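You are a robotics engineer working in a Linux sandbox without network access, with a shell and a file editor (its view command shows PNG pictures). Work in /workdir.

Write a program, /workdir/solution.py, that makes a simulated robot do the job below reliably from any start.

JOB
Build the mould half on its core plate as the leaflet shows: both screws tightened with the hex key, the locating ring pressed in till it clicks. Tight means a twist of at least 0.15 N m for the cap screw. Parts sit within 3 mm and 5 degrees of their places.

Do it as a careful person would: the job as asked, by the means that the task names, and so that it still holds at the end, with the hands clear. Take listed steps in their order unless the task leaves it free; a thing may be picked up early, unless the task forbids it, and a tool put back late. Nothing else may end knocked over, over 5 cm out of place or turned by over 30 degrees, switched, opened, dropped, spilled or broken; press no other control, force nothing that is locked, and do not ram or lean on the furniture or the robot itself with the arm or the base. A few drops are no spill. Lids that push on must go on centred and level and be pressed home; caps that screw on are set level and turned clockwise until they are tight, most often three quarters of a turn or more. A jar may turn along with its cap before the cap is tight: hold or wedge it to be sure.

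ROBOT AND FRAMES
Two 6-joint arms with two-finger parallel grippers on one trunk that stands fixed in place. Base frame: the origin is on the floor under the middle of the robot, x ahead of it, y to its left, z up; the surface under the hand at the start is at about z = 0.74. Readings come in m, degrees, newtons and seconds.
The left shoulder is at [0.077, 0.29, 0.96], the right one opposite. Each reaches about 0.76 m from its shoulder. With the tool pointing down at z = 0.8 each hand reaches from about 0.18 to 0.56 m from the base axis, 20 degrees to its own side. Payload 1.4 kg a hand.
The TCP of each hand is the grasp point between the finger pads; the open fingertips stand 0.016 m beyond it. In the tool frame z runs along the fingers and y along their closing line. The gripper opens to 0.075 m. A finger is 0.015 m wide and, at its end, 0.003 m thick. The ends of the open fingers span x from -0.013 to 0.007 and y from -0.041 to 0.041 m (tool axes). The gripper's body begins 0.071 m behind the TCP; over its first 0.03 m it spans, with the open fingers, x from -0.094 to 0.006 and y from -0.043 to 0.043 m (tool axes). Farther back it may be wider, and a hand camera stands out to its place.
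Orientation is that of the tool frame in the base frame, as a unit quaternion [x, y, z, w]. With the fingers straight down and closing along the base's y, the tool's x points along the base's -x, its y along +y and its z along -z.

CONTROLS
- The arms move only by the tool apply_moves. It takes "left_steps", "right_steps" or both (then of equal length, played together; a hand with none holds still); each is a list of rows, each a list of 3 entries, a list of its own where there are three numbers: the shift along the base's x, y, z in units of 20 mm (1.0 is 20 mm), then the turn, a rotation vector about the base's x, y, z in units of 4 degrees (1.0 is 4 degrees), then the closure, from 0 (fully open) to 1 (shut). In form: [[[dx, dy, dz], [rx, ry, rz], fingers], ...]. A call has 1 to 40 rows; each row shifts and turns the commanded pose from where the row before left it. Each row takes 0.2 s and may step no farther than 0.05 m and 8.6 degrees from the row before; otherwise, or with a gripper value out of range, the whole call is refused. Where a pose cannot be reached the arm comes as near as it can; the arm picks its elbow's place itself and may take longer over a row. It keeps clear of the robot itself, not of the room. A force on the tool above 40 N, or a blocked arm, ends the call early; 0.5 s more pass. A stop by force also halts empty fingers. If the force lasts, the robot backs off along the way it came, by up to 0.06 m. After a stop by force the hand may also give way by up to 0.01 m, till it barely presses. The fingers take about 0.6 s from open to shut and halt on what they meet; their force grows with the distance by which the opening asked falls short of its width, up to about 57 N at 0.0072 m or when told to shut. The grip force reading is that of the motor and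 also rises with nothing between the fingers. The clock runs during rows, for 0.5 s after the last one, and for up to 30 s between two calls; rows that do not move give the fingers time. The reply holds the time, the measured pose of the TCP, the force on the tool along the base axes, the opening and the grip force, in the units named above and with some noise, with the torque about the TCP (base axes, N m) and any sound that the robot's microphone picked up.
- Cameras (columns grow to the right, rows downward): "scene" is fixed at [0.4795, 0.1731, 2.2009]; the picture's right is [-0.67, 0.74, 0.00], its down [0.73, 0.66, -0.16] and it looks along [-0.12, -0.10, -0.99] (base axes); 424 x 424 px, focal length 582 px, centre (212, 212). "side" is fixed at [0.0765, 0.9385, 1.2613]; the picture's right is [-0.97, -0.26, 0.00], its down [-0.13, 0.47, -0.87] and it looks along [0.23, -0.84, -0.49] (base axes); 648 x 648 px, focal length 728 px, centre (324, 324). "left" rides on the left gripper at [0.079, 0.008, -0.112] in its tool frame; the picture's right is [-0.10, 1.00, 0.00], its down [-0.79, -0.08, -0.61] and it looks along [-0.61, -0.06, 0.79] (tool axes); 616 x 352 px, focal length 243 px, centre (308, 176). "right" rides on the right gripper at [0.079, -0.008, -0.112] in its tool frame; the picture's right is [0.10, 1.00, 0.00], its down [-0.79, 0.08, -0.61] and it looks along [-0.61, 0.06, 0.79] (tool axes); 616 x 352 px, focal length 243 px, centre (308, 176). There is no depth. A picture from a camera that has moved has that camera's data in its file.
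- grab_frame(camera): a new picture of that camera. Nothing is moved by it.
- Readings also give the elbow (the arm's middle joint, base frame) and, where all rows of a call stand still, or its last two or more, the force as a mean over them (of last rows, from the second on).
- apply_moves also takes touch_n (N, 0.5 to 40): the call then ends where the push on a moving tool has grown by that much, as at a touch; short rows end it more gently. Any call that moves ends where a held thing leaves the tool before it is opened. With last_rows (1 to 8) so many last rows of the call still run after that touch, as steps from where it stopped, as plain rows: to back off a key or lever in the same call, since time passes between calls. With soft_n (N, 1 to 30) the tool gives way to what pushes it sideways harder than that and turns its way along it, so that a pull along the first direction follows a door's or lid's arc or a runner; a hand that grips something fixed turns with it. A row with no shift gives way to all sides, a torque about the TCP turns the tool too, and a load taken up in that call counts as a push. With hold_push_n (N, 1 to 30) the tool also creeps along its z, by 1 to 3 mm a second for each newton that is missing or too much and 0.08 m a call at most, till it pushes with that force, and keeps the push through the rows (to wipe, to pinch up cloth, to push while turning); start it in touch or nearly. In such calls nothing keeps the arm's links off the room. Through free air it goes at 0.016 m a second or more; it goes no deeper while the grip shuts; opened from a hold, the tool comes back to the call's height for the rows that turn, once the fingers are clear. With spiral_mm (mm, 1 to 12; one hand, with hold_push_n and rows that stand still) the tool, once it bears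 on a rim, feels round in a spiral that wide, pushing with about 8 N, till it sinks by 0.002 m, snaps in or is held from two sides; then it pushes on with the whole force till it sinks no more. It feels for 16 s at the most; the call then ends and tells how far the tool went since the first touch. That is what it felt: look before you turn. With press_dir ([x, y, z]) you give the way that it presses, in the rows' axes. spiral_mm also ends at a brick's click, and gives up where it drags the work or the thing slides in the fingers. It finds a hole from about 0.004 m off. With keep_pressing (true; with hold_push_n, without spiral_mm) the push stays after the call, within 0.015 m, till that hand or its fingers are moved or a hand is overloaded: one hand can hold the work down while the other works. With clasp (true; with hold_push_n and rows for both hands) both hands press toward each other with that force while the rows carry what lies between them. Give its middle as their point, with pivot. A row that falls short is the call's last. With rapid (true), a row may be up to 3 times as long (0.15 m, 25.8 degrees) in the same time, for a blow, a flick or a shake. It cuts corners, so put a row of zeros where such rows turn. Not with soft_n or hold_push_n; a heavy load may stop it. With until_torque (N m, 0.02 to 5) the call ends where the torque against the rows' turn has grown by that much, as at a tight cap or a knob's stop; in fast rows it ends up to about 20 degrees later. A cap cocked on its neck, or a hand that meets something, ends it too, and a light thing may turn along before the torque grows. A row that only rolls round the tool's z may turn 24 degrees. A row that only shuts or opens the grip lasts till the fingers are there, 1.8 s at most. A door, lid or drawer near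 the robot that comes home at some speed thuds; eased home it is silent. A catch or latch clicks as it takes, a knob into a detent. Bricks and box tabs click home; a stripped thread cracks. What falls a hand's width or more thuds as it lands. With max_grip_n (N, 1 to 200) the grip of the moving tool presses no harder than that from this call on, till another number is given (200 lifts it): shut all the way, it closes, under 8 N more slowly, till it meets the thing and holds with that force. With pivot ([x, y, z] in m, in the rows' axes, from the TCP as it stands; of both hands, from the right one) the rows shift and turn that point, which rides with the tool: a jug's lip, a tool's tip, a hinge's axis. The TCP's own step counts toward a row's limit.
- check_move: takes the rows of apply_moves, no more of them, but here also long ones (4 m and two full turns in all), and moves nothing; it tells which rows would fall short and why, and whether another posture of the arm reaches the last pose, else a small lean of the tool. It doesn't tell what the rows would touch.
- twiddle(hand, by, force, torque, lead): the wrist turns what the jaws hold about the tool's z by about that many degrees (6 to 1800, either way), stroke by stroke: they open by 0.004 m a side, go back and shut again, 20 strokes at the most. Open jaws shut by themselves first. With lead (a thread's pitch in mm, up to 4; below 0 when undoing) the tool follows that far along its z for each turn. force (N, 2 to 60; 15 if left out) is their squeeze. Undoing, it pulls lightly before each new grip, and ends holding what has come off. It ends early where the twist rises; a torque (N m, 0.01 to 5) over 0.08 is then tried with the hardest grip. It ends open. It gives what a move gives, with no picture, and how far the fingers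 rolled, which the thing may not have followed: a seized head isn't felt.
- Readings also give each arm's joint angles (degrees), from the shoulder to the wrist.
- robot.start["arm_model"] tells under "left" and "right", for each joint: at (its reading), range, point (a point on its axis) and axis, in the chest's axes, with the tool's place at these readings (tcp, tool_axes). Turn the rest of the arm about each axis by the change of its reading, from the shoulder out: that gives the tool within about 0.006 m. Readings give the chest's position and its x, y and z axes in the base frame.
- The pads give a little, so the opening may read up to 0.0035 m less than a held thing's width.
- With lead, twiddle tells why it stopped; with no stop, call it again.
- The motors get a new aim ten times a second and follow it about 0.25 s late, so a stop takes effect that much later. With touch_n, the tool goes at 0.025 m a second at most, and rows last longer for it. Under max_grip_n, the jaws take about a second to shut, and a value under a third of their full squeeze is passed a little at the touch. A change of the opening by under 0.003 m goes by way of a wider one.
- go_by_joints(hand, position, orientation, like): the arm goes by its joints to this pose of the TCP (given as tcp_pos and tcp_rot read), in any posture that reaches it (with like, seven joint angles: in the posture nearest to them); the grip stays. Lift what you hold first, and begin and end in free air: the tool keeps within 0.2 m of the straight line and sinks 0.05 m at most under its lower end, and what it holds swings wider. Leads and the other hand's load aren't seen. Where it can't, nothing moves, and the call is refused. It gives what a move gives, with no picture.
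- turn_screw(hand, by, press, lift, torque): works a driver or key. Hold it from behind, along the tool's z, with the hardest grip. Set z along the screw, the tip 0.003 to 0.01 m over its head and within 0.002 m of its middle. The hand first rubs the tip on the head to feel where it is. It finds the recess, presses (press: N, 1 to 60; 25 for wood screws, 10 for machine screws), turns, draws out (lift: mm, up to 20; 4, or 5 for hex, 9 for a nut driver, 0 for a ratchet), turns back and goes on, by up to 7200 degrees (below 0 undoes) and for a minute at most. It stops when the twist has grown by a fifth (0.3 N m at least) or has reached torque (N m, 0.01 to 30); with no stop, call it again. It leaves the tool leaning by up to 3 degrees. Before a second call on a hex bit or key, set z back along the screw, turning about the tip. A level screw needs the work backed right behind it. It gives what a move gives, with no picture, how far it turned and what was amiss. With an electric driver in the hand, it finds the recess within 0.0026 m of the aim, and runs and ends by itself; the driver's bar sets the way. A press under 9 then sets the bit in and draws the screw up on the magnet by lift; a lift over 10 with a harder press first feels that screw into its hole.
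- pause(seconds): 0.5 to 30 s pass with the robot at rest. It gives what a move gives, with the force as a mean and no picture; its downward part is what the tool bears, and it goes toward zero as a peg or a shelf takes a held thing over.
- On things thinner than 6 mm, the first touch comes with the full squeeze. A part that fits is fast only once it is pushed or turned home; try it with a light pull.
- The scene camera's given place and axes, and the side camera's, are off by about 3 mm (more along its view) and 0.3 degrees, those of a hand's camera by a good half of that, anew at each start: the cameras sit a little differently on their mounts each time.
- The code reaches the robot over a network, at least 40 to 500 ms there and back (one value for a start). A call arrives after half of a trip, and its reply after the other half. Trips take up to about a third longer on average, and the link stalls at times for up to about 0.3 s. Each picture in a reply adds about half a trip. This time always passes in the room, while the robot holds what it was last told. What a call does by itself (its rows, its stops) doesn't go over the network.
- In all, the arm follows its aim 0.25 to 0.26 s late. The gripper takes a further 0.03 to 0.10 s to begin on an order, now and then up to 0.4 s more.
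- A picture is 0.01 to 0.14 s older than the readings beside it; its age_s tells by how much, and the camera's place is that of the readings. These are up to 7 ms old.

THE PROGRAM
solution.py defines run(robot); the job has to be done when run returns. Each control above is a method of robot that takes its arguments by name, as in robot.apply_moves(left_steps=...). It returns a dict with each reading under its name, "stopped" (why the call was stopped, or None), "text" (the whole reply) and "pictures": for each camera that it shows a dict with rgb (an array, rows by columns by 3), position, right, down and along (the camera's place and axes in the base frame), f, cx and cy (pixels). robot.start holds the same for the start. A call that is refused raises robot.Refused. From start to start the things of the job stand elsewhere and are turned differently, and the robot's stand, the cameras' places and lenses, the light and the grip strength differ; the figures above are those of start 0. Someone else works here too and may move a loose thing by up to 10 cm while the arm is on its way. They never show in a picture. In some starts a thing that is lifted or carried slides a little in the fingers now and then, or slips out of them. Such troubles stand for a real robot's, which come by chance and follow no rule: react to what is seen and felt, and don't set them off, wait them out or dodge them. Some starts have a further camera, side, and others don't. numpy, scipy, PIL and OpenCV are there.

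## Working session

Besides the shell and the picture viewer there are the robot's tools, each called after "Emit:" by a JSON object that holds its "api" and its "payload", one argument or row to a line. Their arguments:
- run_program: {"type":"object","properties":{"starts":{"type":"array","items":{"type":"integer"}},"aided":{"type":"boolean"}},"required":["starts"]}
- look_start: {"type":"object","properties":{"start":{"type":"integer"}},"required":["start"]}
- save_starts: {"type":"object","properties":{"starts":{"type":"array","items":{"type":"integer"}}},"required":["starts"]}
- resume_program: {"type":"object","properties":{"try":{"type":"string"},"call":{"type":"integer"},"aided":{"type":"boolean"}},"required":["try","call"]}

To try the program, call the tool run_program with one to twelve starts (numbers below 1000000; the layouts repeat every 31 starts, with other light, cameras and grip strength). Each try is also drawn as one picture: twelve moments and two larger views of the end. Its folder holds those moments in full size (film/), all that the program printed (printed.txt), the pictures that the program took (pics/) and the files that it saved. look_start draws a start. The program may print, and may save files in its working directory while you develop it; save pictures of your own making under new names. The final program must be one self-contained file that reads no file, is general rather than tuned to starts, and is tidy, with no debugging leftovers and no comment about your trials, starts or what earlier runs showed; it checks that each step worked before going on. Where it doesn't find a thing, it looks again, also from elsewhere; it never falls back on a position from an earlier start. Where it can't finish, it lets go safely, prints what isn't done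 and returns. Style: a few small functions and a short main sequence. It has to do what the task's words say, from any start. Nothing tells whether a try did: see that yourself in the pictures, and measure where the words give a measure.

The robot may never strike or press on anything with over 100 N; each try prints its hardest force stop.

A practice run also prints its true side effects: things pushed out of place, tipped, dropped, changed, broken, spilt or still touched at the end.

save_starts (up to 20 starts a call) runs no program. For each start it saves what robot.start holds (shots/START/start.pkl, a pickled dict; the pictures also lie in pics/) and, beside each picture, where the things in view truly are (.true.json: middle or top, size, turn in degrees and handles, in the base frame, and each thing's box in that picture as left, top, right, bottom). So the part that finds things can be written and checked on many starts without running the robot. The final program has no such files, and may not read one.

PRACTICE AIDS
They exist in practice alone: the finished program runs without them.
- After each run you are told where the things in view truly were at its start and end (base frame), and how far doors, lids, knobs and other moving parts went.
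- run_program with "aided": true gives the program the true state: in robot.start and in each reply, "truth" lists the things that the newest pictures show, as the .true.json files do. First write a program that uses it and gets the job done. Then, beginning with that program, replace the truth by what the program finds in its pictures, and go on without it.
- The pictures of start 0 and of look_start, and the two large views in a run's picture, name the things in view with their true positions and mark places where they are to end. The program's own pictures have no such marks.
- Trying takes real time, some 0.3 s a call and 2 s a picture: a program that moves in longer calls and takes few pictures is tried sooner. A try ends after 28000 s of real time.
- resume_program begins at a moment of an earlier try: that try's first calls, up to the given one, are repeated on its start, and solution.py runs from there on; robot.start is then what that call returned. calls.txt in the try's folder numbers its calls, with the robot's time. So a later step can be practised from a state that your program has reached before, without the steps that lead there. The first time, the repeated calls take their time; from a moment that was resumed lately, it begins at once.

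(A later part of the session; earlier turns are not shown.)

```bash
cd /workdir; cat src/a_geometry.py src/b_vision.py
```

```text
"""Builds the mould half on its core plate.

One filter keeps the places of all things and the errors of both arms, from edges
in the pictures. Lengths are in mm, angles in degrees, poses are 4 x 4 matrices.
"""
import collections
import functools
import itertools

import cv2
import numpy as np
from numpy.linalg import inv, norm
from scipy.ndimage import map_coordinates
from scipy.spatial import ConvexHull
from scipy.spatial.transform import Rotation

X, Y, Z = range(3)
BOTH = (1, -1)
RAD = np.pi / 180
TABLE = 740.0
RANDOM = np.random.default_rng(0)


class Trouble(Exception):
    """A step did not work."""


class Moved(Trouble):
    """A thing is not where it was last seen."""


class OutOfReach(Trouble):
    """No grip suits."""


class Stopped(Trouble):
    """A move ended early."""


# ---------------------------------------------------------------- poses

def shift(x=0.0, y=0.0, z=0.0):
    pose = np.zeros(np.broadcast(x, y, z).shape + (4, 4)) + np.eye(4)
    pose[..., X, 3], pose[..., Y, 3], pose[..., Z, 3] = x, y, z
    return pose


def turn(axis, degrees):
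    angle = np.radians(degrees)
    pose = np.zeros(angle.shape + (4, 4)) + np.eye(4)
    i, j = (axis + 1) % 3, (axis + 2) % 3
    pose[..., i, i] = pose[..., j, j] = np.cos(angle)
    pose[..., j, i], pose[..., i, j] = np.sin(angle), -np.sin(angle)
    return pose


def twist(step):
    """The pose for a shift and a rotation vector."""
    step = np.asarray(step, float)
    pose = shift(*step[..., :3].T)
    pose[..., :3, :3] = Rotation.from_rotvec(step[..., 3:] * RAD).as_matrix()
    return pose


def gap(start, end):
    """The shift and rotation vector that lead from one pose to another, in the first one's axes."""
    step = inv(start) @ end
    return np.concatenate([step[..., :3, 3], Rotation.from_matrix(step[..., :3, :3]).as_rotvec() / RAD], -1)


def adjoint(pose):
    """Carries small twists from a pose's own axes into its parent's."""
    x, y, z = pose[:3, 3] * RAD
    matrix = np.zeros((6, 6))
    matrix[:3, :3] = matrix[3:, 3:] = pose[:3, :3]
    matrix[:3, 3:] = [[0, -z, y], [z, 0, -x], [-y, x, 0]] @ pose[:3, :3]
    return matrix


def spread_of(sigma, about=np.eye(4)):
    """The covariance of a pose that may be shifted along and turned about some axes, given in its own."""
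    return adjoint(about) @ np.diag(np.square(sigma)) @ adjoint(about).T


def level_axes(pose):
    """The base frame's axes at a pose's origin, in the pose's own axes."""
    return inv(pose) @ shift(*pose[:3, 3])


def rotate(pose, vectors):
    return vectors @ pose[..., :3, :3].swapaxes(-1, -2)


def carry(pose, points):
    return rotate(pose, points) + pose[..., None, :3, 3]


# ---------------------------------------------------------------- shapes
# An edge point is a row: place, direction, and the radius of the rod whose outline it is.

def line(start, end, radius=0.0):
    way = np.subtract(end, start, dtype=float)
    count = max(1, round(norm(way)))
    places = start + np.outer((np.arange(count) + 0.5) / count, way)
    return np.c_[places, np.tile([*way / norm(way), radius], (count, 1))]


def circle(x, y, z, radius, count=None):
    angle = np.linspace(0, 2 * np.pi, count or round(6.3 * radius), endpoint=False)
    cos, sin, zero = np.cos(angle), np.sin(angle), 0 * angle
    return np.c_[x + radius * cos, y + radius * sin, z + zero, -sin, cos, zero, zero]


def holes(spots, z, radius):
    return [circle(x, y, z, radius) for x, y in spots]


def box(length, width, low, high, x=0.0, y=0.0):
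    """A solid: its corners and its edges."""
    corners = np.array([(x + i * length / 2, y + j * width / 2, z) for i in BOTH for j in BOTH for z in (low, high)])
    return corners, [line(a, b) for a, b in itertools.combinations(corners, 2) if np.sum(a != b) == 1]


def rounded(solid, radius):
    """A box grown all round by a radius; only its outline shows."""
    ways = np.array([way for way in itertools.product((-1, 0, 1), repeat=3) if any(way)])
    corners = solid[0][:, None] + radius * ways / norm(ways, axis=1, keepdims=True)
    return corners.reshape(-1, 3), [edge + np.eye(7)[6] * side * radius for edge in solid[1] for side in BOTH]


def rod(radius, low, high, x=0.0, y=0.0):
    corners = np.vstack([circle(x, y, z, radius, 12)[:, :3] for z in (low, high)])
    sides = [line((x, y, low), (x, y, high), side * radius) for side in BOTH]
    return corners, sides + [circle(x, y, z, radius) for z in (low, high)]


class Shape:
    """Convex solids with further edges drawn on them; the origin is the middle of the foot."""

    def __init__(self, solids, marks=()):
        self.solids = [np.array(corners, float) for corners, _ in solids]
        self.corners = np.vstack(self.solids)
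        self.size, self.top = np.ptp(self.corners, axis=0), self.corners[:, Z].max()
        edges = [edge for _, some in solids for edge in some] + list(marks)
        self.edges = np.random.default_rng(0).permutation(np.vstack(edges))
        self.body = RANDOM.dirichlet(np.full(len(self.solids[0]), 2 / len(self.solids[0])), 150) @ self.solids[0]
        self.body[::2, Z] = self.solids[0][:, Z].max()
        planes = [np.unique(ConvexHull(c).equations.round(4), axis=0) for c in self.solids]
        self.planes = np.stack([np.resize(p, (max(map(len, planes)), 4)) for p in planes], 1).astype('f4')

    def hides(self, eye, points, margin):
        """Which points this shape, grown by a margin, hides from an eye (all in its own axes)."""
        slope = self.planes[..., :3] @ (points - eye).T.astype('f4') + 1e-9
        reach = (margin - self.planes @ np.r_[eye, 1]).astype('f4')[..., None] / slope
        enters, leaves = np.where(slope < 0, reach, 0).max(0), np.where(slope > 0, reach, 1).min(0)
        return (enters < leaves).any(0)

    def facing(self, eye, count):
        """Of so many edge points, those that the shape turns to an eye."""
        edges = self.edges[:count].copy()
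        aside = np.cross(edges[:, 3:6], edges[:, :3] - eye)
        room = (aside ** 2).sum(1) - edges[:, 6] ** 2
        edges[:, :3] += aside * (edges[:, 6] / np.sqrt(np.maximum(room, 1)))[:, None]
        return edges[(room > edges[:, 6] ** 2) & ~self.hides(eye, edges[:, :3], -0.1)]


CENTRE = [(0, 0)]
CAVITIES = [(17 * i, 16 * j) for i in BOTH for j in BOTH]
GUIDES = [(46 * i, 0) for i in BOTH]
PILLARS = [(74 * i, 18 * j) for i in BOTH for j in BOTH]
THREADS = [(74 * i, 0) for i in BOTH]


def leaflet_shape():
    """A sheet with a printed grid; it leans back along x from its lower edge."""
    def spot(up, across, back=0):
        return up * 0.5 + back, 210 - across, up * 0.866 + 2
    steps = np.linspace(0, 304, 12)
    strips = [([spot(up, across, back) for up in pair for across in (0, 420) for back in (0, 0.1)], [])
              for pair in zip(steps, steps[1:])]
    rows = [line(spot(up, 0), spot(up, 420)) for up in (0, 98, 187, 273, 304)]
    sides = [line(spot(0, across), spot(304, across)) for across in (0, 420)]
    columns = [line(spot(98, across), spot(273, across)) for across in (88, 168, 249, 330)]
    return Shape(strips, rows + 2 * sides + columns)


# hue: the middle of a coloured thing's hues; seats: where it goes on the core plate; gates: the heights over
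# its seat at which it enters a hole; falls: how it may lie after a fall.
Kind = collections.namedtuple('Kind', 'shape hue pinches seats gates falls', defaults=(None, (), (), (), ()))
# Where the fingers may take a thing: its width there, the height of their tips, the tool's yaw and shifts.
Pinch = collections.namedtuple('Pinch', 'width height yaw offsets', defaults=(0, (0,)))


def seats(spots, z):
    return [shift(x, y, z) for x, y in spots]


def plate(length, height, marks, hue, level, gate):
    pinch = Pinch(56, 0.8, 0, (0, 12, -12, 25, -25, 40, -40))
    return Kind(Shape([box(length, 56, 0, height)], marks), hue, [pinch], seats(CENTRE, level), [gate])


def bolt(head, shank, neck, top, hue, places, gates):
    lying = turn(Y, 90 - (head - shank) / neck / RAD)
    return Kind(Shape([rod(head, neck, top), rod(shank, 1.6, neck)]), hue, [Pinch(12, top - 11.5)], places, gates, [lying])


KINDS = {
    'leaflet': Kind(leaflet_shape()),
    'core plate': Kind(Shape([box(180, 90, 0, 24)] + [rod(3.9, 24, 83.5, *s) for s in GUIDES]
                             + [rod(3.9, 24, 93.5, *s) for s in PILLARS],
                             holes(CAVITIES, 24, 11.2) + holes(CENTRE, 24, 3) + holes(THREADS, 24, 3.6))),
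    'rack': Kind(Shape([box(210, 80, 0, 36, 90, 24)])),
    'clamp plate': plate(180, 12, holes(PILLARS + THREADS, 12, 4.6) + holes(CENTRE, 12, 19.1), None, 86, 8),
    'pin retainer': plate(116, 12, holes(GUIDES, 12, 4) + holes(CAVITIES + CENTRE, 12, 6.2), 2, 60, 24),
    'ejector plate': plate(116, 9, holes(GUIDES, 9, 4.1), 222, 72, 12),
    'support plate': plate(116, 10, holes(GUIDES, 10, 4) + holes(CAVITIES + CENTRE, 10, 3.15), None, 24, 60),
    'spacer block': Kind(Shape([box(24, 56, 0, 62)], [circle(0, y, z, 4.1) for y in (-18, 0, 18) for z in (0, 62)]), None,
                         [Pinch(56, 42), Pinch(24, 46, 90)], seats(THREADS, 24), [70], [turn(Y, 90), turn(X, 90)]),
    'locating ring': Kind(Shape([rod(18, 0, 11)], holes(CENTRE, 11, 8.4)), 42, [Pinch(36, 2)], seats(CENTRE, 93), [5]),
    'core insert': Kind(Shape([rod(10.8, 15.3, 22.6), rod(8.6, 0, 15.3)], holes(CENTRE, 22.6, 3.8) + holes(CENTRE, 0, 3.1)),
                        22, [Pinch(22, 12.5), Pinch(18, -1)], seats(CAVITIES, 1), [23, 15.5], [turn(Y, 82), turn(Y, 180)]),
    'return spring': Kind(Shape([rod(9.6, 0, 26)], holes(CENTRE, 26, 4.6) + holes(CENTRE, 0, 4.6)), 45,
                          [Pinch(19, 8)], seats(GUIDES, 34), [50], [turn(Y, 90)]),
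    'sprue puller': bolt(5.7, 2.85, 51, 57, 44, seats(CENTRE, 15), [57, 50, 19]),
    'ejector pin': bolt(5.6, 2.85, 63, 69, None, seats(CAVITIES, 3), [69, 62, 31, 21]),
    'cap screw': bolt(6.1, 3.6, 81.2, 88.9, None, seats(THREADS, 23.5), [74.5, 62.5]),
    'hex key': Kind(Shape([rounded(box(61.7, 8, 74.6, 84), 4), rod(3.2, 1, 70.6)]), 18, [Pinch(16, 70), Pinch(70, 71, 90)],
                    (), [30], [turn(X, 86.5)]),
}
RACK_PLACES = {'ejector pin': seats([(0, 0), (45, 0), (90, 0), (135, 0)], 6), 'sprue puller': seats([(180, 0)], 6),
               'cap screw': seats([(22.5, 48), (67.5, 48)], 6), 'hex key': seats([(140, 48)], 6)}


def joined(items):
    """One shape from several with their poses."""
    return Shape([(carry(pose, corners), []) for shape, pose in items for corners in shape.solids],
                 [np.c_[carry(pose, shape.edges[:, :3]), rotate(pose, shape.edges[:, 3:6]), shape.edges[:, 6]]
                  for shape, pose in items])


# ---------------------------------------------------------------- pictures

class Picture:
    """A camera's picture. Pixels are complex numbers; poses are given in the camera's axes."""

    def __init__(self, data):
        self.rgb = np.asarray(data['rgb'])
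        self.focal, self.centre = data['f'], complex(data['cx'] - 0.5, data['cy'] - 0.5)
        self.told = shift(*np.multiply(data['position'], 1000))
        axes = np.transpose([data['right'], data['down'], data['along']])
        self.told[:3, :3] = Rotation.from_matrix(axes).as_matrix()
        image = cv2.GaussianBlur(self.rgb.astype('f4'), (0, 0), 0.5)
        self.slopes = [cv2.Scharr(image, -1, 1 - i, i, scale=1 / 32) for i in (0, 1)]
        across, down = self.slopes
        xx, yy, xy = (cv2.transform(p, np.ones((1, 3))) for p in (across * across, down * down, across * down))
        self.tensor = cv2.merge([xx - yy, 2 * xy, xx + yy])
        self.grain = 3 + 4 * float(np.quantile(self.tensor[::4, ::4, 2], 0.4))
        self.white = np.full(3, 150.0)
        self.fields, self.blockers, self.unexplained = {}, [], np.ones(self.rgb.shape[:2], 'u1')

    def pixels(self, points):
        return self.centre + (points[..., X] + 1j * points[..., Y]) * (self.focal / np.maximum(points[..., Z], 1))

    def inside(self, pixels, border=3):
        rows, columns = self.rgb.shape[:2]
        return (abs(pixels.real - columns / 2) < columns / 2 - border) & (abs(pixels.imag - rows / 2) < rows / 2 - border)

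    def trace(self, pose, edges):
        """The pixels of edge points, and their ways in pixels per mm."""
        points = carry(pose, edges[:, :3])
        pixels = self.pixels(points)
        return pixels, self.pixels(points + rotate(pose, edges[:, 3:6])) - pixels

    def field(self, blur):
        """Each pixel's doubled edge direction, long on clear edges that stand out from those around."""
        if blur not in self.fields:
            tensor = cv2.GaussianBlur(self.tensor, (0, 0), blur)
            field = tensor[..., :2] / -(tensor[..., 2:] + self.grain / blur)
            self.fields[blur] = (field - 0.7 * cv2.blur(field, (17, 17))) * self.unexplained[..., None]
        return self.fields[blur]

    def cover(self, shape, pose, only_edges=False):
        """Leaves what a known shape covers, or only its edges, out of further searches."""
        if only_edges:
            for pixel in self.trace(pose, shape.facing(inv(pose)[:3, 3], 4000))[0]:
                cv2.circle(self.unexplained, (round(pixel.real), round(pixel.imag)), 1, 0, -1)
        for corners in [] if only_edges else shape.solids:
            points = carry(pose, corners)
            if points[:, Z].max() > 30:
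                pixels = self.pixels(np.maximum(points, (-np.inf, -np.inf, 10)))
                cv2.fillConvexPoly(self.unexplained, cv2.convexHull(np.c_[pixels.real, pixels.imag].round().astype('i4')), 0)
        for field in self.fields.values():
            field[self.unexplained == 0] = 0

    def colours(self, points, skip=None):
        """The colours at those of the points that are in view."""
        pixels = self.pixels(points[self.unblocked(points, skip)]).round()
        return self.rgb[pixels.imag.astype(int), pixels.real.astype(int)].astype('f4')

    def agreement(self, poses, edges, blur):
        """How well the picture's edges run along the given ones, for each pose."""
        scores = []
        for some in np.array_split(poses.astype('f4'), 1 + len(poses) * len(edges) // 30000):
            pixels, ways = self.trace(some, edges.astype('f4'))
            seen = sample(self.field(blur), pixels, cv2.INTER_NEAREST).view('c8')[..., 0]
            scores.append((seen * ways.conj() / (ways + 1e-9)).real.mean(-1))
        return np.concatenate(scores)

    def unblocked(self, points, skip=None):
        """Which points are in view, hidden by nothing that is known."""
        pixels = self.pixels(points)
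        free = self.inside(pixels) & (points[:, Z] > 20)
        for owner, shape, back, margin, frame in self.blockers:
            near = free & (pixels.real > frame[0]) & (pixels.real < frame[1])
            near &= (pixels.imag > frame[2]) & (pixels.imag < frame[3])
            if owner is not skip and near.any():
                free[near] = ~shape.hides(back[:3, 3], carry(back, points[near]), margin)
        return free

    def block(self, owner, shape, pose, margin):
        pixels = self.pixels(carry(pose, shape.corners))
        frame = pixels.real.min() - 9, pixels.real.max() + 9, pixels.imag.min() - 9, pixels.imag.max() + 9
        self.blockers.append((owner, shape, inv(pose), margin, frame))

    def outline(self, shape, pose, skip=None, count=900):
        """The visible edge points of a shape, and their share of those that face the camera."""
        edges = shape.facing(inv(pose)[:3, 3], count)
        free = self.unblocked(carry(pose, edges[:, :3]), skip)
        return edges[free], free.sum() / max(len(free), 1)

    def nearest_edges(self, pixels, normals, reach):
        """How far along each normal an edge lies, and how clear it is (0 to 1)."""
        steps = np.arange(-reach - 0.5, reach + 0.6, 0.5)
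        across, down = (sample(s, pixels[:, None] + normals[:, None] * steps, cv2.INTER_CUBIC) for s in self.slopes)
        cos, sin = normals.real[:, None, None].astype('f4'), normals.imag[:, None, None].astype('f4')
        steep, askew = (np.sqrt(np.einsum('ijk,ijk->ij', s, s)) for s in (across * cos + down * sin, down * cos - across * sin))
        before, here, after = steep[:, :-2], steep[:, 1:-1], steep[:, 2:]
        peaks = (here >= before) & (here > after) & (here > 1.8 * askew[:, 1:-1])
        best = np.arange(len(pixels)), (peaks * np.sqrt(here) * np.exp(-(steps[1:-1] / reach) ** 2)).argmax(1)
        before, here, after, found = before[best], here[best], after[best], peaks[best]
        between = found * 0.25 * (before - after) / np.minimum(before - 2 * here + after, -1e-6)
        return steps[best[1] + 1] + between, found * here ** 2 / (here ** 2 + self.grain)

    def leverage(self, pose, edges):
        """Edge pixels, normals, pixels per mm along them, and how a twist moves them along the normals."""
        pixels, ways = self.trace(pose, edges)
        normals = 1j * ways / (abs(ways) + 1e-9)
        outward = ((pixels - self.centre) * normals.conj()).real / self.focal
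        depth = carry(pose, edges[:, :3])[:, Z:]
        pull = (np.c_[normals.real, normals.imag, -outward] * self.focal / depth) @ pose[:3, :3]
        return pixels, normals, abs(ways), np.c_[pull, np.cross(edges[:, :3], pull) * RAD]

    def search(self, pose, edges, spread):
        """The twist, among those likely under a covariance, that best lays the edges on the picture's."""
        root = np.linalg.cholesky(spread)
        doubt = np.quantile(norm(self.leverage(pose, edges)[3] @ root, axis=1), 0.8)
        best, scale = np.zeros((1, 6)), 1.5
        while doubt * scale > 1.2:
            count = int(np.clip(8 * (doubt * scale) ** 2, 120, 2500))
            tries = np.r_[best, np.resize(best, (count, 6)) + scale * RANDOM.normal(size=(count, 6)) @ root.T]
            score = self.agreement(pose @ twist(tries), edges, 2.0 if doubt * scale > 6 else 1.0)
            score -= 0.002 * ((tries @ inv(root).T) ** 2).sum(1)
            best, scale = tries[np.argsort(-score)[:max(3, count // 60)]], scale * 0.55
        return best[0]

    def match(self, shape, pose, spread, skip=None):
        """Fits a shape near a pose of a given covariance; None if too little of it is in view."""
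        edges, share = self.outline(shape, pose, skip)
        if len(edges) < 25:
            return None
        step, prior = self.search(pose, edges[:130], spread), inv(spread)
        if norm(step) > 3:
            edges, share = self.outline(shape, pose @ twist(step), skip)
            if len(edges) < 25:
                return None
        for reach in (3.5, 2.5, 1.5, 1.5):
            pixels, normals, length, lever = self.leverage(pose @ twist(step), edges)
            offsets, clear = self.nearest_edges(pixels, normals, reach)
            change = np.zeros(6)
            for _ in range(3):
                miss = offsets - lever @ change
                weight = 1.5 * clear * np.minimum(length, 1.5) / (1 + (3 * miss / reach) ** 2) ** 2
                gain = lever.T * weight @ lever
                change = np.linalg.solve(gain + prior, lever.T @ (weight * offsets) - prior @ step)
            step = step + change
        support = np.average(clear * (abs(miss) < 0.8), weights=length)
        return Match(step, gain, support, share, step @ prior @ step)


def sample(image, pixels, method):
    return cv2.remap(image, pixels.real.astype('f4'), pixels.imag.astype('f4'), method)


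Match = collections.namedtuple('Match', 'step gain support share surprise')
```

```bash
cd /workdir; cat src/c_belief.py src/d_find.py src/e_terrain.py
```

```text
# ---------------------------------------------------------------- what is believed

class Belief:
    """The joint covariance of all unknowns."""

    def __init__(self):
        self.unknowns, self.cov = [], np.zeros((0, 0))

    def correct(self, jacobian, spread, step, gain):
        link = self.cov @ jacobian.T @ inv(spread)
        self.cov -= link @ (spread - inv(inv(spread) + gain)) @ link.T
        self.cov = (self.cov + self.cov.T) / 2
        steps = (link @ step).reshape(-1, 6)
        for unknown, numbers, pose in zip(self.unknowns, steps, twist(steps)):
            unknown.nudge(numbers, pose)


class Unknown:
    """Six estimated numbers."""

    def __init__(self, belief, sigma, value=0.0):
        self.belief, self.value = belief, np.zeros(6) + value
        self.slots = slice(len(belief.cov), len(belief.cov) + 6)
        belief.unknowns.append(self)
        belief.cov = np.pad(belief.cov, (0, 6))
        self.doubt(spread_of(sigma))

    def doubt(self, spread, keep=1.0):
        """Keeps so much of what is known and adds new uncertainty."""
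        cov, keep = self.belief.cov, np.ones(6) * keep
        self.value *= keep
        cov[self.slots] *= keep[:, None]
        cov[:, self.slots] *= keep
        cov[self.slots, self.slots] += spread

    def nudge(self, numbers, _):
        self.value += numbers


class Frame(Unknown):
    """An estimated pose, relative to a parent or to the robot's base frame."""

    def __init__(self, belief, sigma, local, parent=None):
        super().__init__(belief, sigma)
        self.local, self.parent = local, parent

    def nudge(self, _, pose):
        self.local = self.local @ pose

    @property
    def pose(self):
        return self.parent.pose @ self.local if self.parent else self.local

    def jacobian(self):
        matrix = self.parent.jacobian() if self.parent else np.zeros((6, len(self.belief.cov)))
        matrix[:, self.slots] = adjoint(self.pose)
        return matrix

    def relative_to(self, other):
        """How the unknowns move this frame, in its own axes, against another one."""
        return adjoint(inv(self.pose)) @ (self.jacobian() - (other.jacobian() if other else 0))

    def attach(self, parent):
        """Gives it another parent, where it is."""
        matrix, cov = self.relative_to(parent), self.belief.cov
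        cov[self.slots] = matrix @ cov
        cov[:, self.slots] = cov @ matrix.T
        self.local, self.parent = inv(parent.pose) @ self.pose if parent else self.pose, parent

    def rebase(self, axes):
        """Gives it other axes, where it is."""
        matrix, cov = adjoint(inv(axes)), self.belief.cov
        cov[self.slots] = matrix @ cov[self.slots]
        cov[:, self.slots] = cov[:, self.slots] @ matrix.T
        self.local = self.local @ axes

    def put(self, parent, local, spread):
        self.parent, self.local = parent, local
        self.doubt(spread, keep=0)


class Thing(Frame):
    """A thing of the job. Its holes are those on the rack and the core plate in which it may stand."""

    def __init__(self, belief, name, kind):
        super().__init__(belief, np.ones(6), np.eye(4))
        self.name, self.kind, self.shape = name, kind, kind.shape
        self.lost, self.fallen, self.fitted = True, False, False
        self.seen, self.match, self.holes = None, None, {}
        self.round = abs(self.shape.size[X] - self.shape.size[Y]) < 0.1
        self.flat = self.shape.size[X] > 8 * self.shape.top
        self.symmetries = turn(Z, np.arange(0, 360, 15 if self.round else 180))

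    @property
    def known(self):
        return not self.lost and getattr(self.parent, 'known', True)

    @property
    def upright(self):
        return self.pose[Z, Z] > 0.9

    def sits(self, base, seat, slack=2.5):
        """Whether it is in a seat, at most so far above its floor."""
        x, y, z = (self.local - seat)[:3, 3]
        return not self.lost and self.parent is base and np.hypot(x, y) < 2.5 and z < slack

    def resting(self, attitude):
        """Its pose on a level at the origin."""
        return shift(z=-carry(attitude, self.shape.corners)[:, Z].min()) @ attitude

    def rests(self, toppled):
        """The ways in which it may rest on a level; the things from the rack cannot stand."""
        attitudes = [np.eye(4), *(self.kind.falls if toppled else ())]
        return [self.resting(attitude) for attitude in attitudes[self.name in RACK_PLACES:]]


# ---------------------------------------------------------------- the arms' geometry

JOINT_AXES = Z, Y, Y, Y, X, Z
JOINT_STEPS = shift(), shift(20), shift(z=264), shift(-60, 0, 245), shift(z=74), shift()
JOINT_LOW, JOINT_HIGH = np.array([-125, -60, 14, -88, -88, -118]), np.array([125, 118, 170, 88, 88, 118])
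WRIST_TO_TCP = shift(44.3, 0, 166.2)
OPENING = 75.0


def links(joints):
    """The poses of the six joints and of the tool, from the shoulder."""
    poses = [np.eye(4)]
    for axis, step, angle in zip(JOINT_AXES, JOINT_STEPS, np.moveaxis(joints, -1, 0)):
        poses.append(poses[-1] @ step @ turn(axis, angle))
    return poses[1:] + [poses[-1] @ WRIST_TO_TCP]


def solve(pose):
    """The joint angles for tool poses given from the shoulder."""
    x, y, z = np.moveaxis((pose @ inv(WRIST_TO_TCP))[..., :3, 3], -1, 0)
    swing = np.arctan2(y, x)
    axes = turn(Z, -swing / RAD) @ pose
    pitch = np.arctan2(axes[..., X, Z], axes[..., Z, Z]) % (2 * np.pi)
    out, up = np.hypot(x, y) - 74 * np.sin(pitch) - 20, z - 74 * np.cos(pitch)
    upper, lower = 264, np.hypot(245, 60)
    bend = np.arccos(np.clip((out ** 2 + up ** 2 - upper ** 2 - lower ** 2) / (2 * upper * lower), -1, 1))
    lean = np.arctan2(out, up) - np.arctan2(lower * np.sin(bend), upper + lower * np.cos(bend))
    elbow = bend + np.arctan2(60, 245)
    wrist = -np.arcsin(np.clip(axes[..., Y, Z], -1, 1)), np.arctan2(axes[..., Y, X], axes[..., Y, Y])
    return np.stack([swing, lean, elbow, pitch - lean - elbow, *wrist], -1) / RAD


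def screws(poses):
    """The twist that a degree of each joint gives."""
    return np.transpose([adjoint(pose)[:, 3 + axis] for pose, axis in zip(poses, JOINT_AXES)])


def weight_torques(joints):
    """The torques of the arm's own weight, in N m."""
    poses = np.array(links(joints)[:6])
    places = poses[:, :3, 3]
    middles = (places + np.r_[places[1:], carry(poses[5], np.array([[0, 0, 140]]))]) / 2
    masses = np.array([0, 1.5, 1.0, 0.47, 0.4, 0.7])
    moments = np.cross([masses[i:] @ (middles[i:] - places[i]) for i in range(6)], [0, 0, -9.81e-3])
    return (moments * poses[range(6), :3, JOINT_AXES]).sum(1)


@functools.lru_cache(maxsize=None)
def gripper_shape(opening):
    """The fingers and the gripper's body in tool axes, with the edges that the hand's camera sees."""
    profile = [(16, -7.5, 2.7), (13.5, -9.5, 3.2), (4, -16, 5), (-8, -24, 7.7), (-25, -36, 13.8), (-55, -68, 25.5)]
    solids, marks = [], []
    for side in BOTH:
        rings = [[(x, side * (opening / 2 + y), z) for x, y in ((back, 0), (back, thick), (6, thick), (6, 0))]
                 for z, back, thick in profile]
        solids += [(np.vstack(rings[:4]), []), (np.vstack(rings[3:]), [])]
        marks += [line(a[2], b[2]) for a, b in zip(rings, rings[1:])]
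        rear = [(x, side * (opening / 2 + y), z) for x, y, z in FINGER_REAR]
        marks += [line(a, b) for a, b in zip(rear, rear[1:])]
    solids += [(box(100, max(opening + 52, 90), -101, -55, -44)[0], [])]
    return Shape(solids, marks)


FINGER_REAR = [(0, 0.6, 19), (-8, 1.2, 19), (-18, 2.3, 17), (-40, 2.3, -18)]


class Tool:
    """Where a gripper truly is: the joint readings with their estimated errors."""
    PLAY = np.array([0.11, 0.03, 0.03, 0.06, 0.06, 0.06])

    def __init__(self, belief, side):
        self.shoulder = shift(60, 300 * side, 960)
        self.base = Frame(belief, (2.5, 2.5, 2.5, 0.7, 0.7, 0.1), self.shoulder)
        self.offset = Unknown(belief, (1.2, 0.9, 0.9, 2.2, 2.2, 3))
        self.sag = Unknown(belief, (0.001, 0.03, 0.04, 0.15, 0.2, 0.2), (0, 0.04, 0.09, 0.35, 0.5, 0.3))
        self.play = Unknown(belief, self.PLAY)
        self.joints = self.torques = np.zeros(6)
        self.known = None, None

    def read(self, joints):
        keep = 0.9 * np.exp(-abs(joints - self.joints) / (0.5, 8, 8, 8, 2, 2))
        self.play.doubt(spread_of(self.PLAY * np.sqrt(1 - keep ** 2)), keep)
        self.joints, self.torques = joints, weight_torques(joints)

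    def links(self):
        joints = self.joints + self.offset.value + self.sag.value * self.torques + self.play.value
        if not np.array_equal(joints, self.known[0]):
            self.known = joints, np.array(links(joints))
        return self.base.pose @ self.known[1]

    @property
    def pose(self):
        return self.links()[-1]

    def jacobian(self):
        matrix, twists = self.base.jacobian(), screws(self.links())
        matrix[:, self.offset.slots] = matrix[:, self.play.slots] = twists
        matrix[:, self.sag.slots] = twists * self.torques
        return matrix

    def errors(self, joints):
        return self.offset.value + self.sag.value * weight_torques(joints) + self.play.value

    def pose_at(self, joints):
        return self.base.pose @ links(joints + self.errors(joints))[-1]

    def joints_for(self, poses):
        """The joint readings at which the tool truly has these poses, which lie near each other."""
        joints = solve(inv(self.base.pose) @ poses)
        return joints - self.errors(np.median(joints.reshape(-1, 6), 0) - self.offset.value)

# ---------------------------------------------------------------- finding things

def flat(points):
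    return points[..., X] + 1j * points[..., Y]


def on_plane(picture, camera, pixels, height):
    """Where the rays through pixels meet a level, as x + iy."""
    slant = (pixels - picture.centre) / picture.focal
    rays = rotate(camera, np.c_[slant.real, slant.imag, np.ones(len(slant))])
    return flat(camera[:3, 3]) + flat(rays) * (height - camera[Z, 3]) / np.minimum(rays[:, Z], -1e-3)


def worth_searching(spots, camera, margin):
    """Which spots on the table lie within the arms' reach and are not seen at a grazing angle."""
    reach = np.minimum(abs(spots - 60 - 300j), abs(spots - 60 + 300j))
    steep = abs(spots - flat(camera[:3, 3])) < 1.3 * (camera[Z, 3] - TABLE) + margin
    return (reach < 750 + margin) & (spots.real > -150) & (steep | (camera[Z, 3] > TABLE + 550))


def edge_pixels(picture, camera, blur, margin):
    """Pixels on clear edges over the table that no known thing explains, and their directions."""
    field, power = picture.field(blur).view('c8')[..., 0], picture.tensor[..., 2]
    rows, columns = np.nonzero((abs(field) > 0.35) & (power > picture.grain / 2))
    pixels, ways = columns + 1j * rows, np.exp(0.5j * np.angle(field[rows, columns]))
    beside = [map_coordinates(power, (p.imag, p.real), order=1) for p in (pixels + 1j * ways, pixels - 1j * ways)]
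    spots = on_plane(picture, camera, pixels, TABLE)
    keep = (power[rows, columns] > np.maximum(*beside)) & worth_searching(spots, camera, margin)
    return pixels[keep], ways[keep]


def table_colour(picture, camera):
    spots = shift(RANDOM.uniform(170, 800, 1500), RANDOM.uniform(-650, 650, 1500), TABLE)[:, :3, 3]
    colours = np.r_[picture.colours(carry(inv(camera), spots)), [(150, 150, 150)]]
    return np.quantile(colours, 0.65, axis=0)


def looks_like(picture, thing, pose):
    """Whether the colours at a pose, taken against the table's, are those of a thing; None if glare hides them."""
    if thing.name in ('leaflet', 'rack'):
        return True
    colours = picture.colours(carry(pose, thing.shape.body), thing)
    colours = colours[colours.max(1) < 235] / picture.white
    if len(colours) < 15:
        return None if thing.kind.hue else True
    hue, saturation, value = cv2.cvtColor(colours.astype('f4')[None], cv2.COLOR_RGB2HSV)[0].T
    if thing.kind.hue:
        tinted = saturation > 0.4
        if tinted.mean() < 0.3:
            return None if np.median(value) > 1.1 else False
        return bool(abs(np.median((hue[tinted] - thing.kind.hue + 180) % 360) - 180) < 10)
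    if thing.name in ('spacer block', 'cap screw'):
        return bool(np.mean((value < 0.7) & (saturation * value < 0.15)) > 0.5)
    if thing.name == 'ejector pin':
        return bool(np.mean(saturation * np.minimum(value, 0.5) < 0.15) > 0.5)
    return bool(np.mean((saturation < 0.3) & (value > 0.2)) > 0.5)


def lay_on_edges(picture, camera, anchors, size):
    """Places and yaws that lay some level edge of a thing on some edge in the picture."""
    pixels, ways = edge_pixels(picture, camera, 2.0 if size > 100 else 1.0, size)
    some = RANDOM.permutation(np.repeat(np.arange(len(pixels)), int(2 + size / 6)))[:120000]
    anchors, pixels = RANDOM.choice(anchors, len(some)), pixels[some]
    spots, ahead = (on_plane(picture, camera, p, TABLE + anchors[:, Z])
                    for p in (pixels, pixels + ways[some] * RANDOM.choice(BOTH, len(some))))
    yaws = np.angle((ahead - spots) / flat(anchors[:, 3:]))
    return spots - np.exp(1j * yaws) * flat(anchors), yaws


def guesses(picture, camera, shape, rest, borne, count=10):
    """The likeliest poses of a shape that rests in a given way; borne tells where its middle may be."""
    edges = shape.facing(carry(inv(rest), np.array([[0, 40, 2000]]))[0], 1500)
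    level = edges[abs(rotate(rest, edges[:, 3:6])[:, Z]) < 0.15]
    straight = abs(level[:, 3:6]).max(1) == 1
    level = level[straight] if straight.mean() > 0.15 else level
    spots, yaws = lay_on_edges(picture, camera, np.c_[carry(rest, level[:, :3]), rotate(rest, level[:, 3:6])],
                               shape.size.max())
    middles = spots + np.exp(1j * yaws) * flat(carry(rest, shape.solids[0]).mean(0))
    sensible = worth_searching(spots, camera, shape.size.max() / 5) & borne(np.c_[middles.real, middles.imag])
    if shape is KINDS['leaflet'].shape:
        sensible &= (np.cos(yaws - np.angle(spots)) > 0.7) & (abs(spots) > 400)
    spots, yaws = spots[sensible], yaws[sensible]
    if not len(spots):
        return []
    rounds = ((level[:14], 2.0, len(spots) // 6 + 9, 0), (edges[:50], 2.0, 500, 0), (edges[:150], 2.0, 100, 4),
              (edges[:150], 1.3, 50, 2), (edges[:200], 1.0, 100, 0))
    for points, blur, keep, jitter in rounds:
        poses = shift(spots.real, spots.imag, TABLE) @ turn(Z, yaws / RAD) @ rest
        best = np.argsort(-picture.agreement(inv(camera) @ poses, points, blur))
        if keep <= 100:
            best = best[np.sort(np.unique(np.round(spots[best] / 5), return_index=True)[1])]
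        spots, yaws, poses = spots[best[:keep]], yaws[best[:keep]], poses[best[:keep]]
        if jitter:
            noise = jitter * RANDOM.normal(size=(3, 8, len(spots))) * np.sign(np.arange(8))[:, None]
            spots, yaws = (spots + noise[0] + 1j * noise[1]).ravel(), (yaws + noise[2] * 2 / shape.size.max()).ravel()
    return poses[~np.tril(abs(spots[:, None] - spots) < 12, -1).any(1)][:count]

# ---------------------------------------------------------------- keeping clear

BEAM = Shape([box(245, 864, 800, 856, 44)] + [rod(55, 856, 1000, 60, 300 * side) for side in BOTH])
LINK_SHAPES = {1: Shape([box(75, 100, -40, 305)]), 2: Shape([box(80, 85, -40, 285, -55)]),
               3: Shape([box(100, 85, -35, 110)]), 5: Shape([rod(32, -35, 70)])}


def camera_shape(side):
    cube = carry(shift(79.1, 8 * side, -112.4) @ turn(Y, -37.7), box(24, 26, -25, 0)[0])
    return Shape([(cube, []), box(110, 20, -138, -122, 30, 5 * side)])


def skin(shape, pitch):
    """Points spread over the faces of a shape."""
    points = []
    for corners in shape.solids:
        for a, b, c in corners[ConvexHull(corners).simplices]:
            count = int(max(norm(b - a), norm(c - a)) / pitch * 1.5) + 1
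            i, j = np.triu_indices(count + 1)
            points.append(a + np.outer(i / count, b - a) + np.outer(1 - j / count, c - a))
    points = np.vstack([shape.corners] + points)
    return points[np.unique(np.round(points / pitch), axis=0, return_index=True)[1]]


@functools.lru_cache(maxsize=None)
def hand_points(opening, side):
    """Points on the hand, its wrist and its camera, in tool axes."""
    gripper = gripper_shape(opening)
    fine, coarse = skin(gripper, 4), skin(gripper, 10)
    wrist = Shape([rod(33, -135, -100, -44.3), rod(52, -215, -135, -44.3)])
    tips = [(x, way * (opening / 2 + y), 17) for x in (-8.5, 6.3) for way in BOTH for y in (0, 2.7)]
    return np.vstack([tips, gripper.corners, fine[fine[:, Z] > -5], coarse[(coarse[:, Z] <= -5) & (coarse[:, Z] > -100)],
                      skin(camera_shape(side), 14), skin(wrist, 28)]).astype('f4')


class Terrain:
    """Height maps of all that stands around, grown by several margins."""
    MARGINS, PRICES = (1, 3, 7, 16), (1000, 6, 2, 0.5)
    CORNER, SIZE = np.array([-300, -1000]), (2000, 1300)

    def __init__(self, items):
        self.maps = np.full((len(self.MARGINS), *self.SIZE), TABLE, 'i2')
        solids = [carry(pose, corners) for shape, pose in items for corners in shape.solids]
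        for corners in sorted(solids, key=lambda c: c[:, Z].max()):
            hull = cv2.convexHull(np.round(corners[:, :2] - self.CORNER).astype('i4'))
            for heights, margin in zip(self.maps, self.MARGINS):
                cv2.fillConvexPoly(heights, hull, int(corners[:, Z].max()))
                cv2.polylines(heights, [hull], True, int(corners[:, Z].max()), 2 * margin - 1)

    def cells(self, points):
        columns = np.clip((points[..., X] + 0.5 - self.CORNER[X]).astype('i4'), 0, self.SIZE[1] - 1)
        return columns + self.SIZE[1] * np.clip((points[..., Y] + 0.5 - self.CORNER[Y]).astype('i4'), 0, self.SIZE[0] - 1)

    def height(self, points, grown=0):
        return self.maps[grown].take(self.cells(points))

    def cost(self, poses, points):
        """The price of nearness for each tool pose; the fingertips need no margin below them."""
        world = carry(poses.astype('f4'), points.astype('f4'))
        cells = self.cells(world)
        share = np.clip((norm(points[:, ::2] - (0, 12), axis=1) - 15) / 50, 0, 1).astype('f4')
        total, near = np.zeros(len(poses)), np.arange(len(poses))
        for heights, margin, price in list(zip(self.maps, self.MARGINS, self.PRICES))[::-1]:
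            near = near[(heights.take(cells[near]) + (margin + 2) * share - 0.7 > world[near, :, Z]).any(1)]
            total[near] += price
        return total


def strain(joints):
    """The price of being near the joints' limits or at full stretch."""
    room = np.minimum(joints - JOINT_LOW, JOINT_HIGH - joints) - (0, 0, 8, 1, 2, 2)
    return np.where(room < 0, 1000, (4, 4, 25, 4, 4, 4) * np.exp(-abs(room) / (6, 6, 9, 6, 6, 6))).sum(-1)


def glide(corners, pace):
    """Joint angles row by row through given ones, easing in and out; pace is the longest step."""
    fine = np.vstack([np.linspace(a, b, 20) for a, b in zip(corners, corners[1:])])
    poses = links(fine)[-1]
    steps = gap(poses[:-1], poses[1:])
    clock = np.r_[0, np.cumsum(np.maximum(norm(steps[:, :3], axis=1) / pace, norm(steps[:, 3:], axis=1) / 7.5))]
    speed = np.minimum(1, 0.4 * np.arange(1, int(clock[-1] + 2.6) + 1))
    times = np.cumsum(np.minimum(speed, speed[::-1]))
    return np.transpose([np.interp(times / times[-1] * clock[-1], clock, column) for column in fine.T])
```

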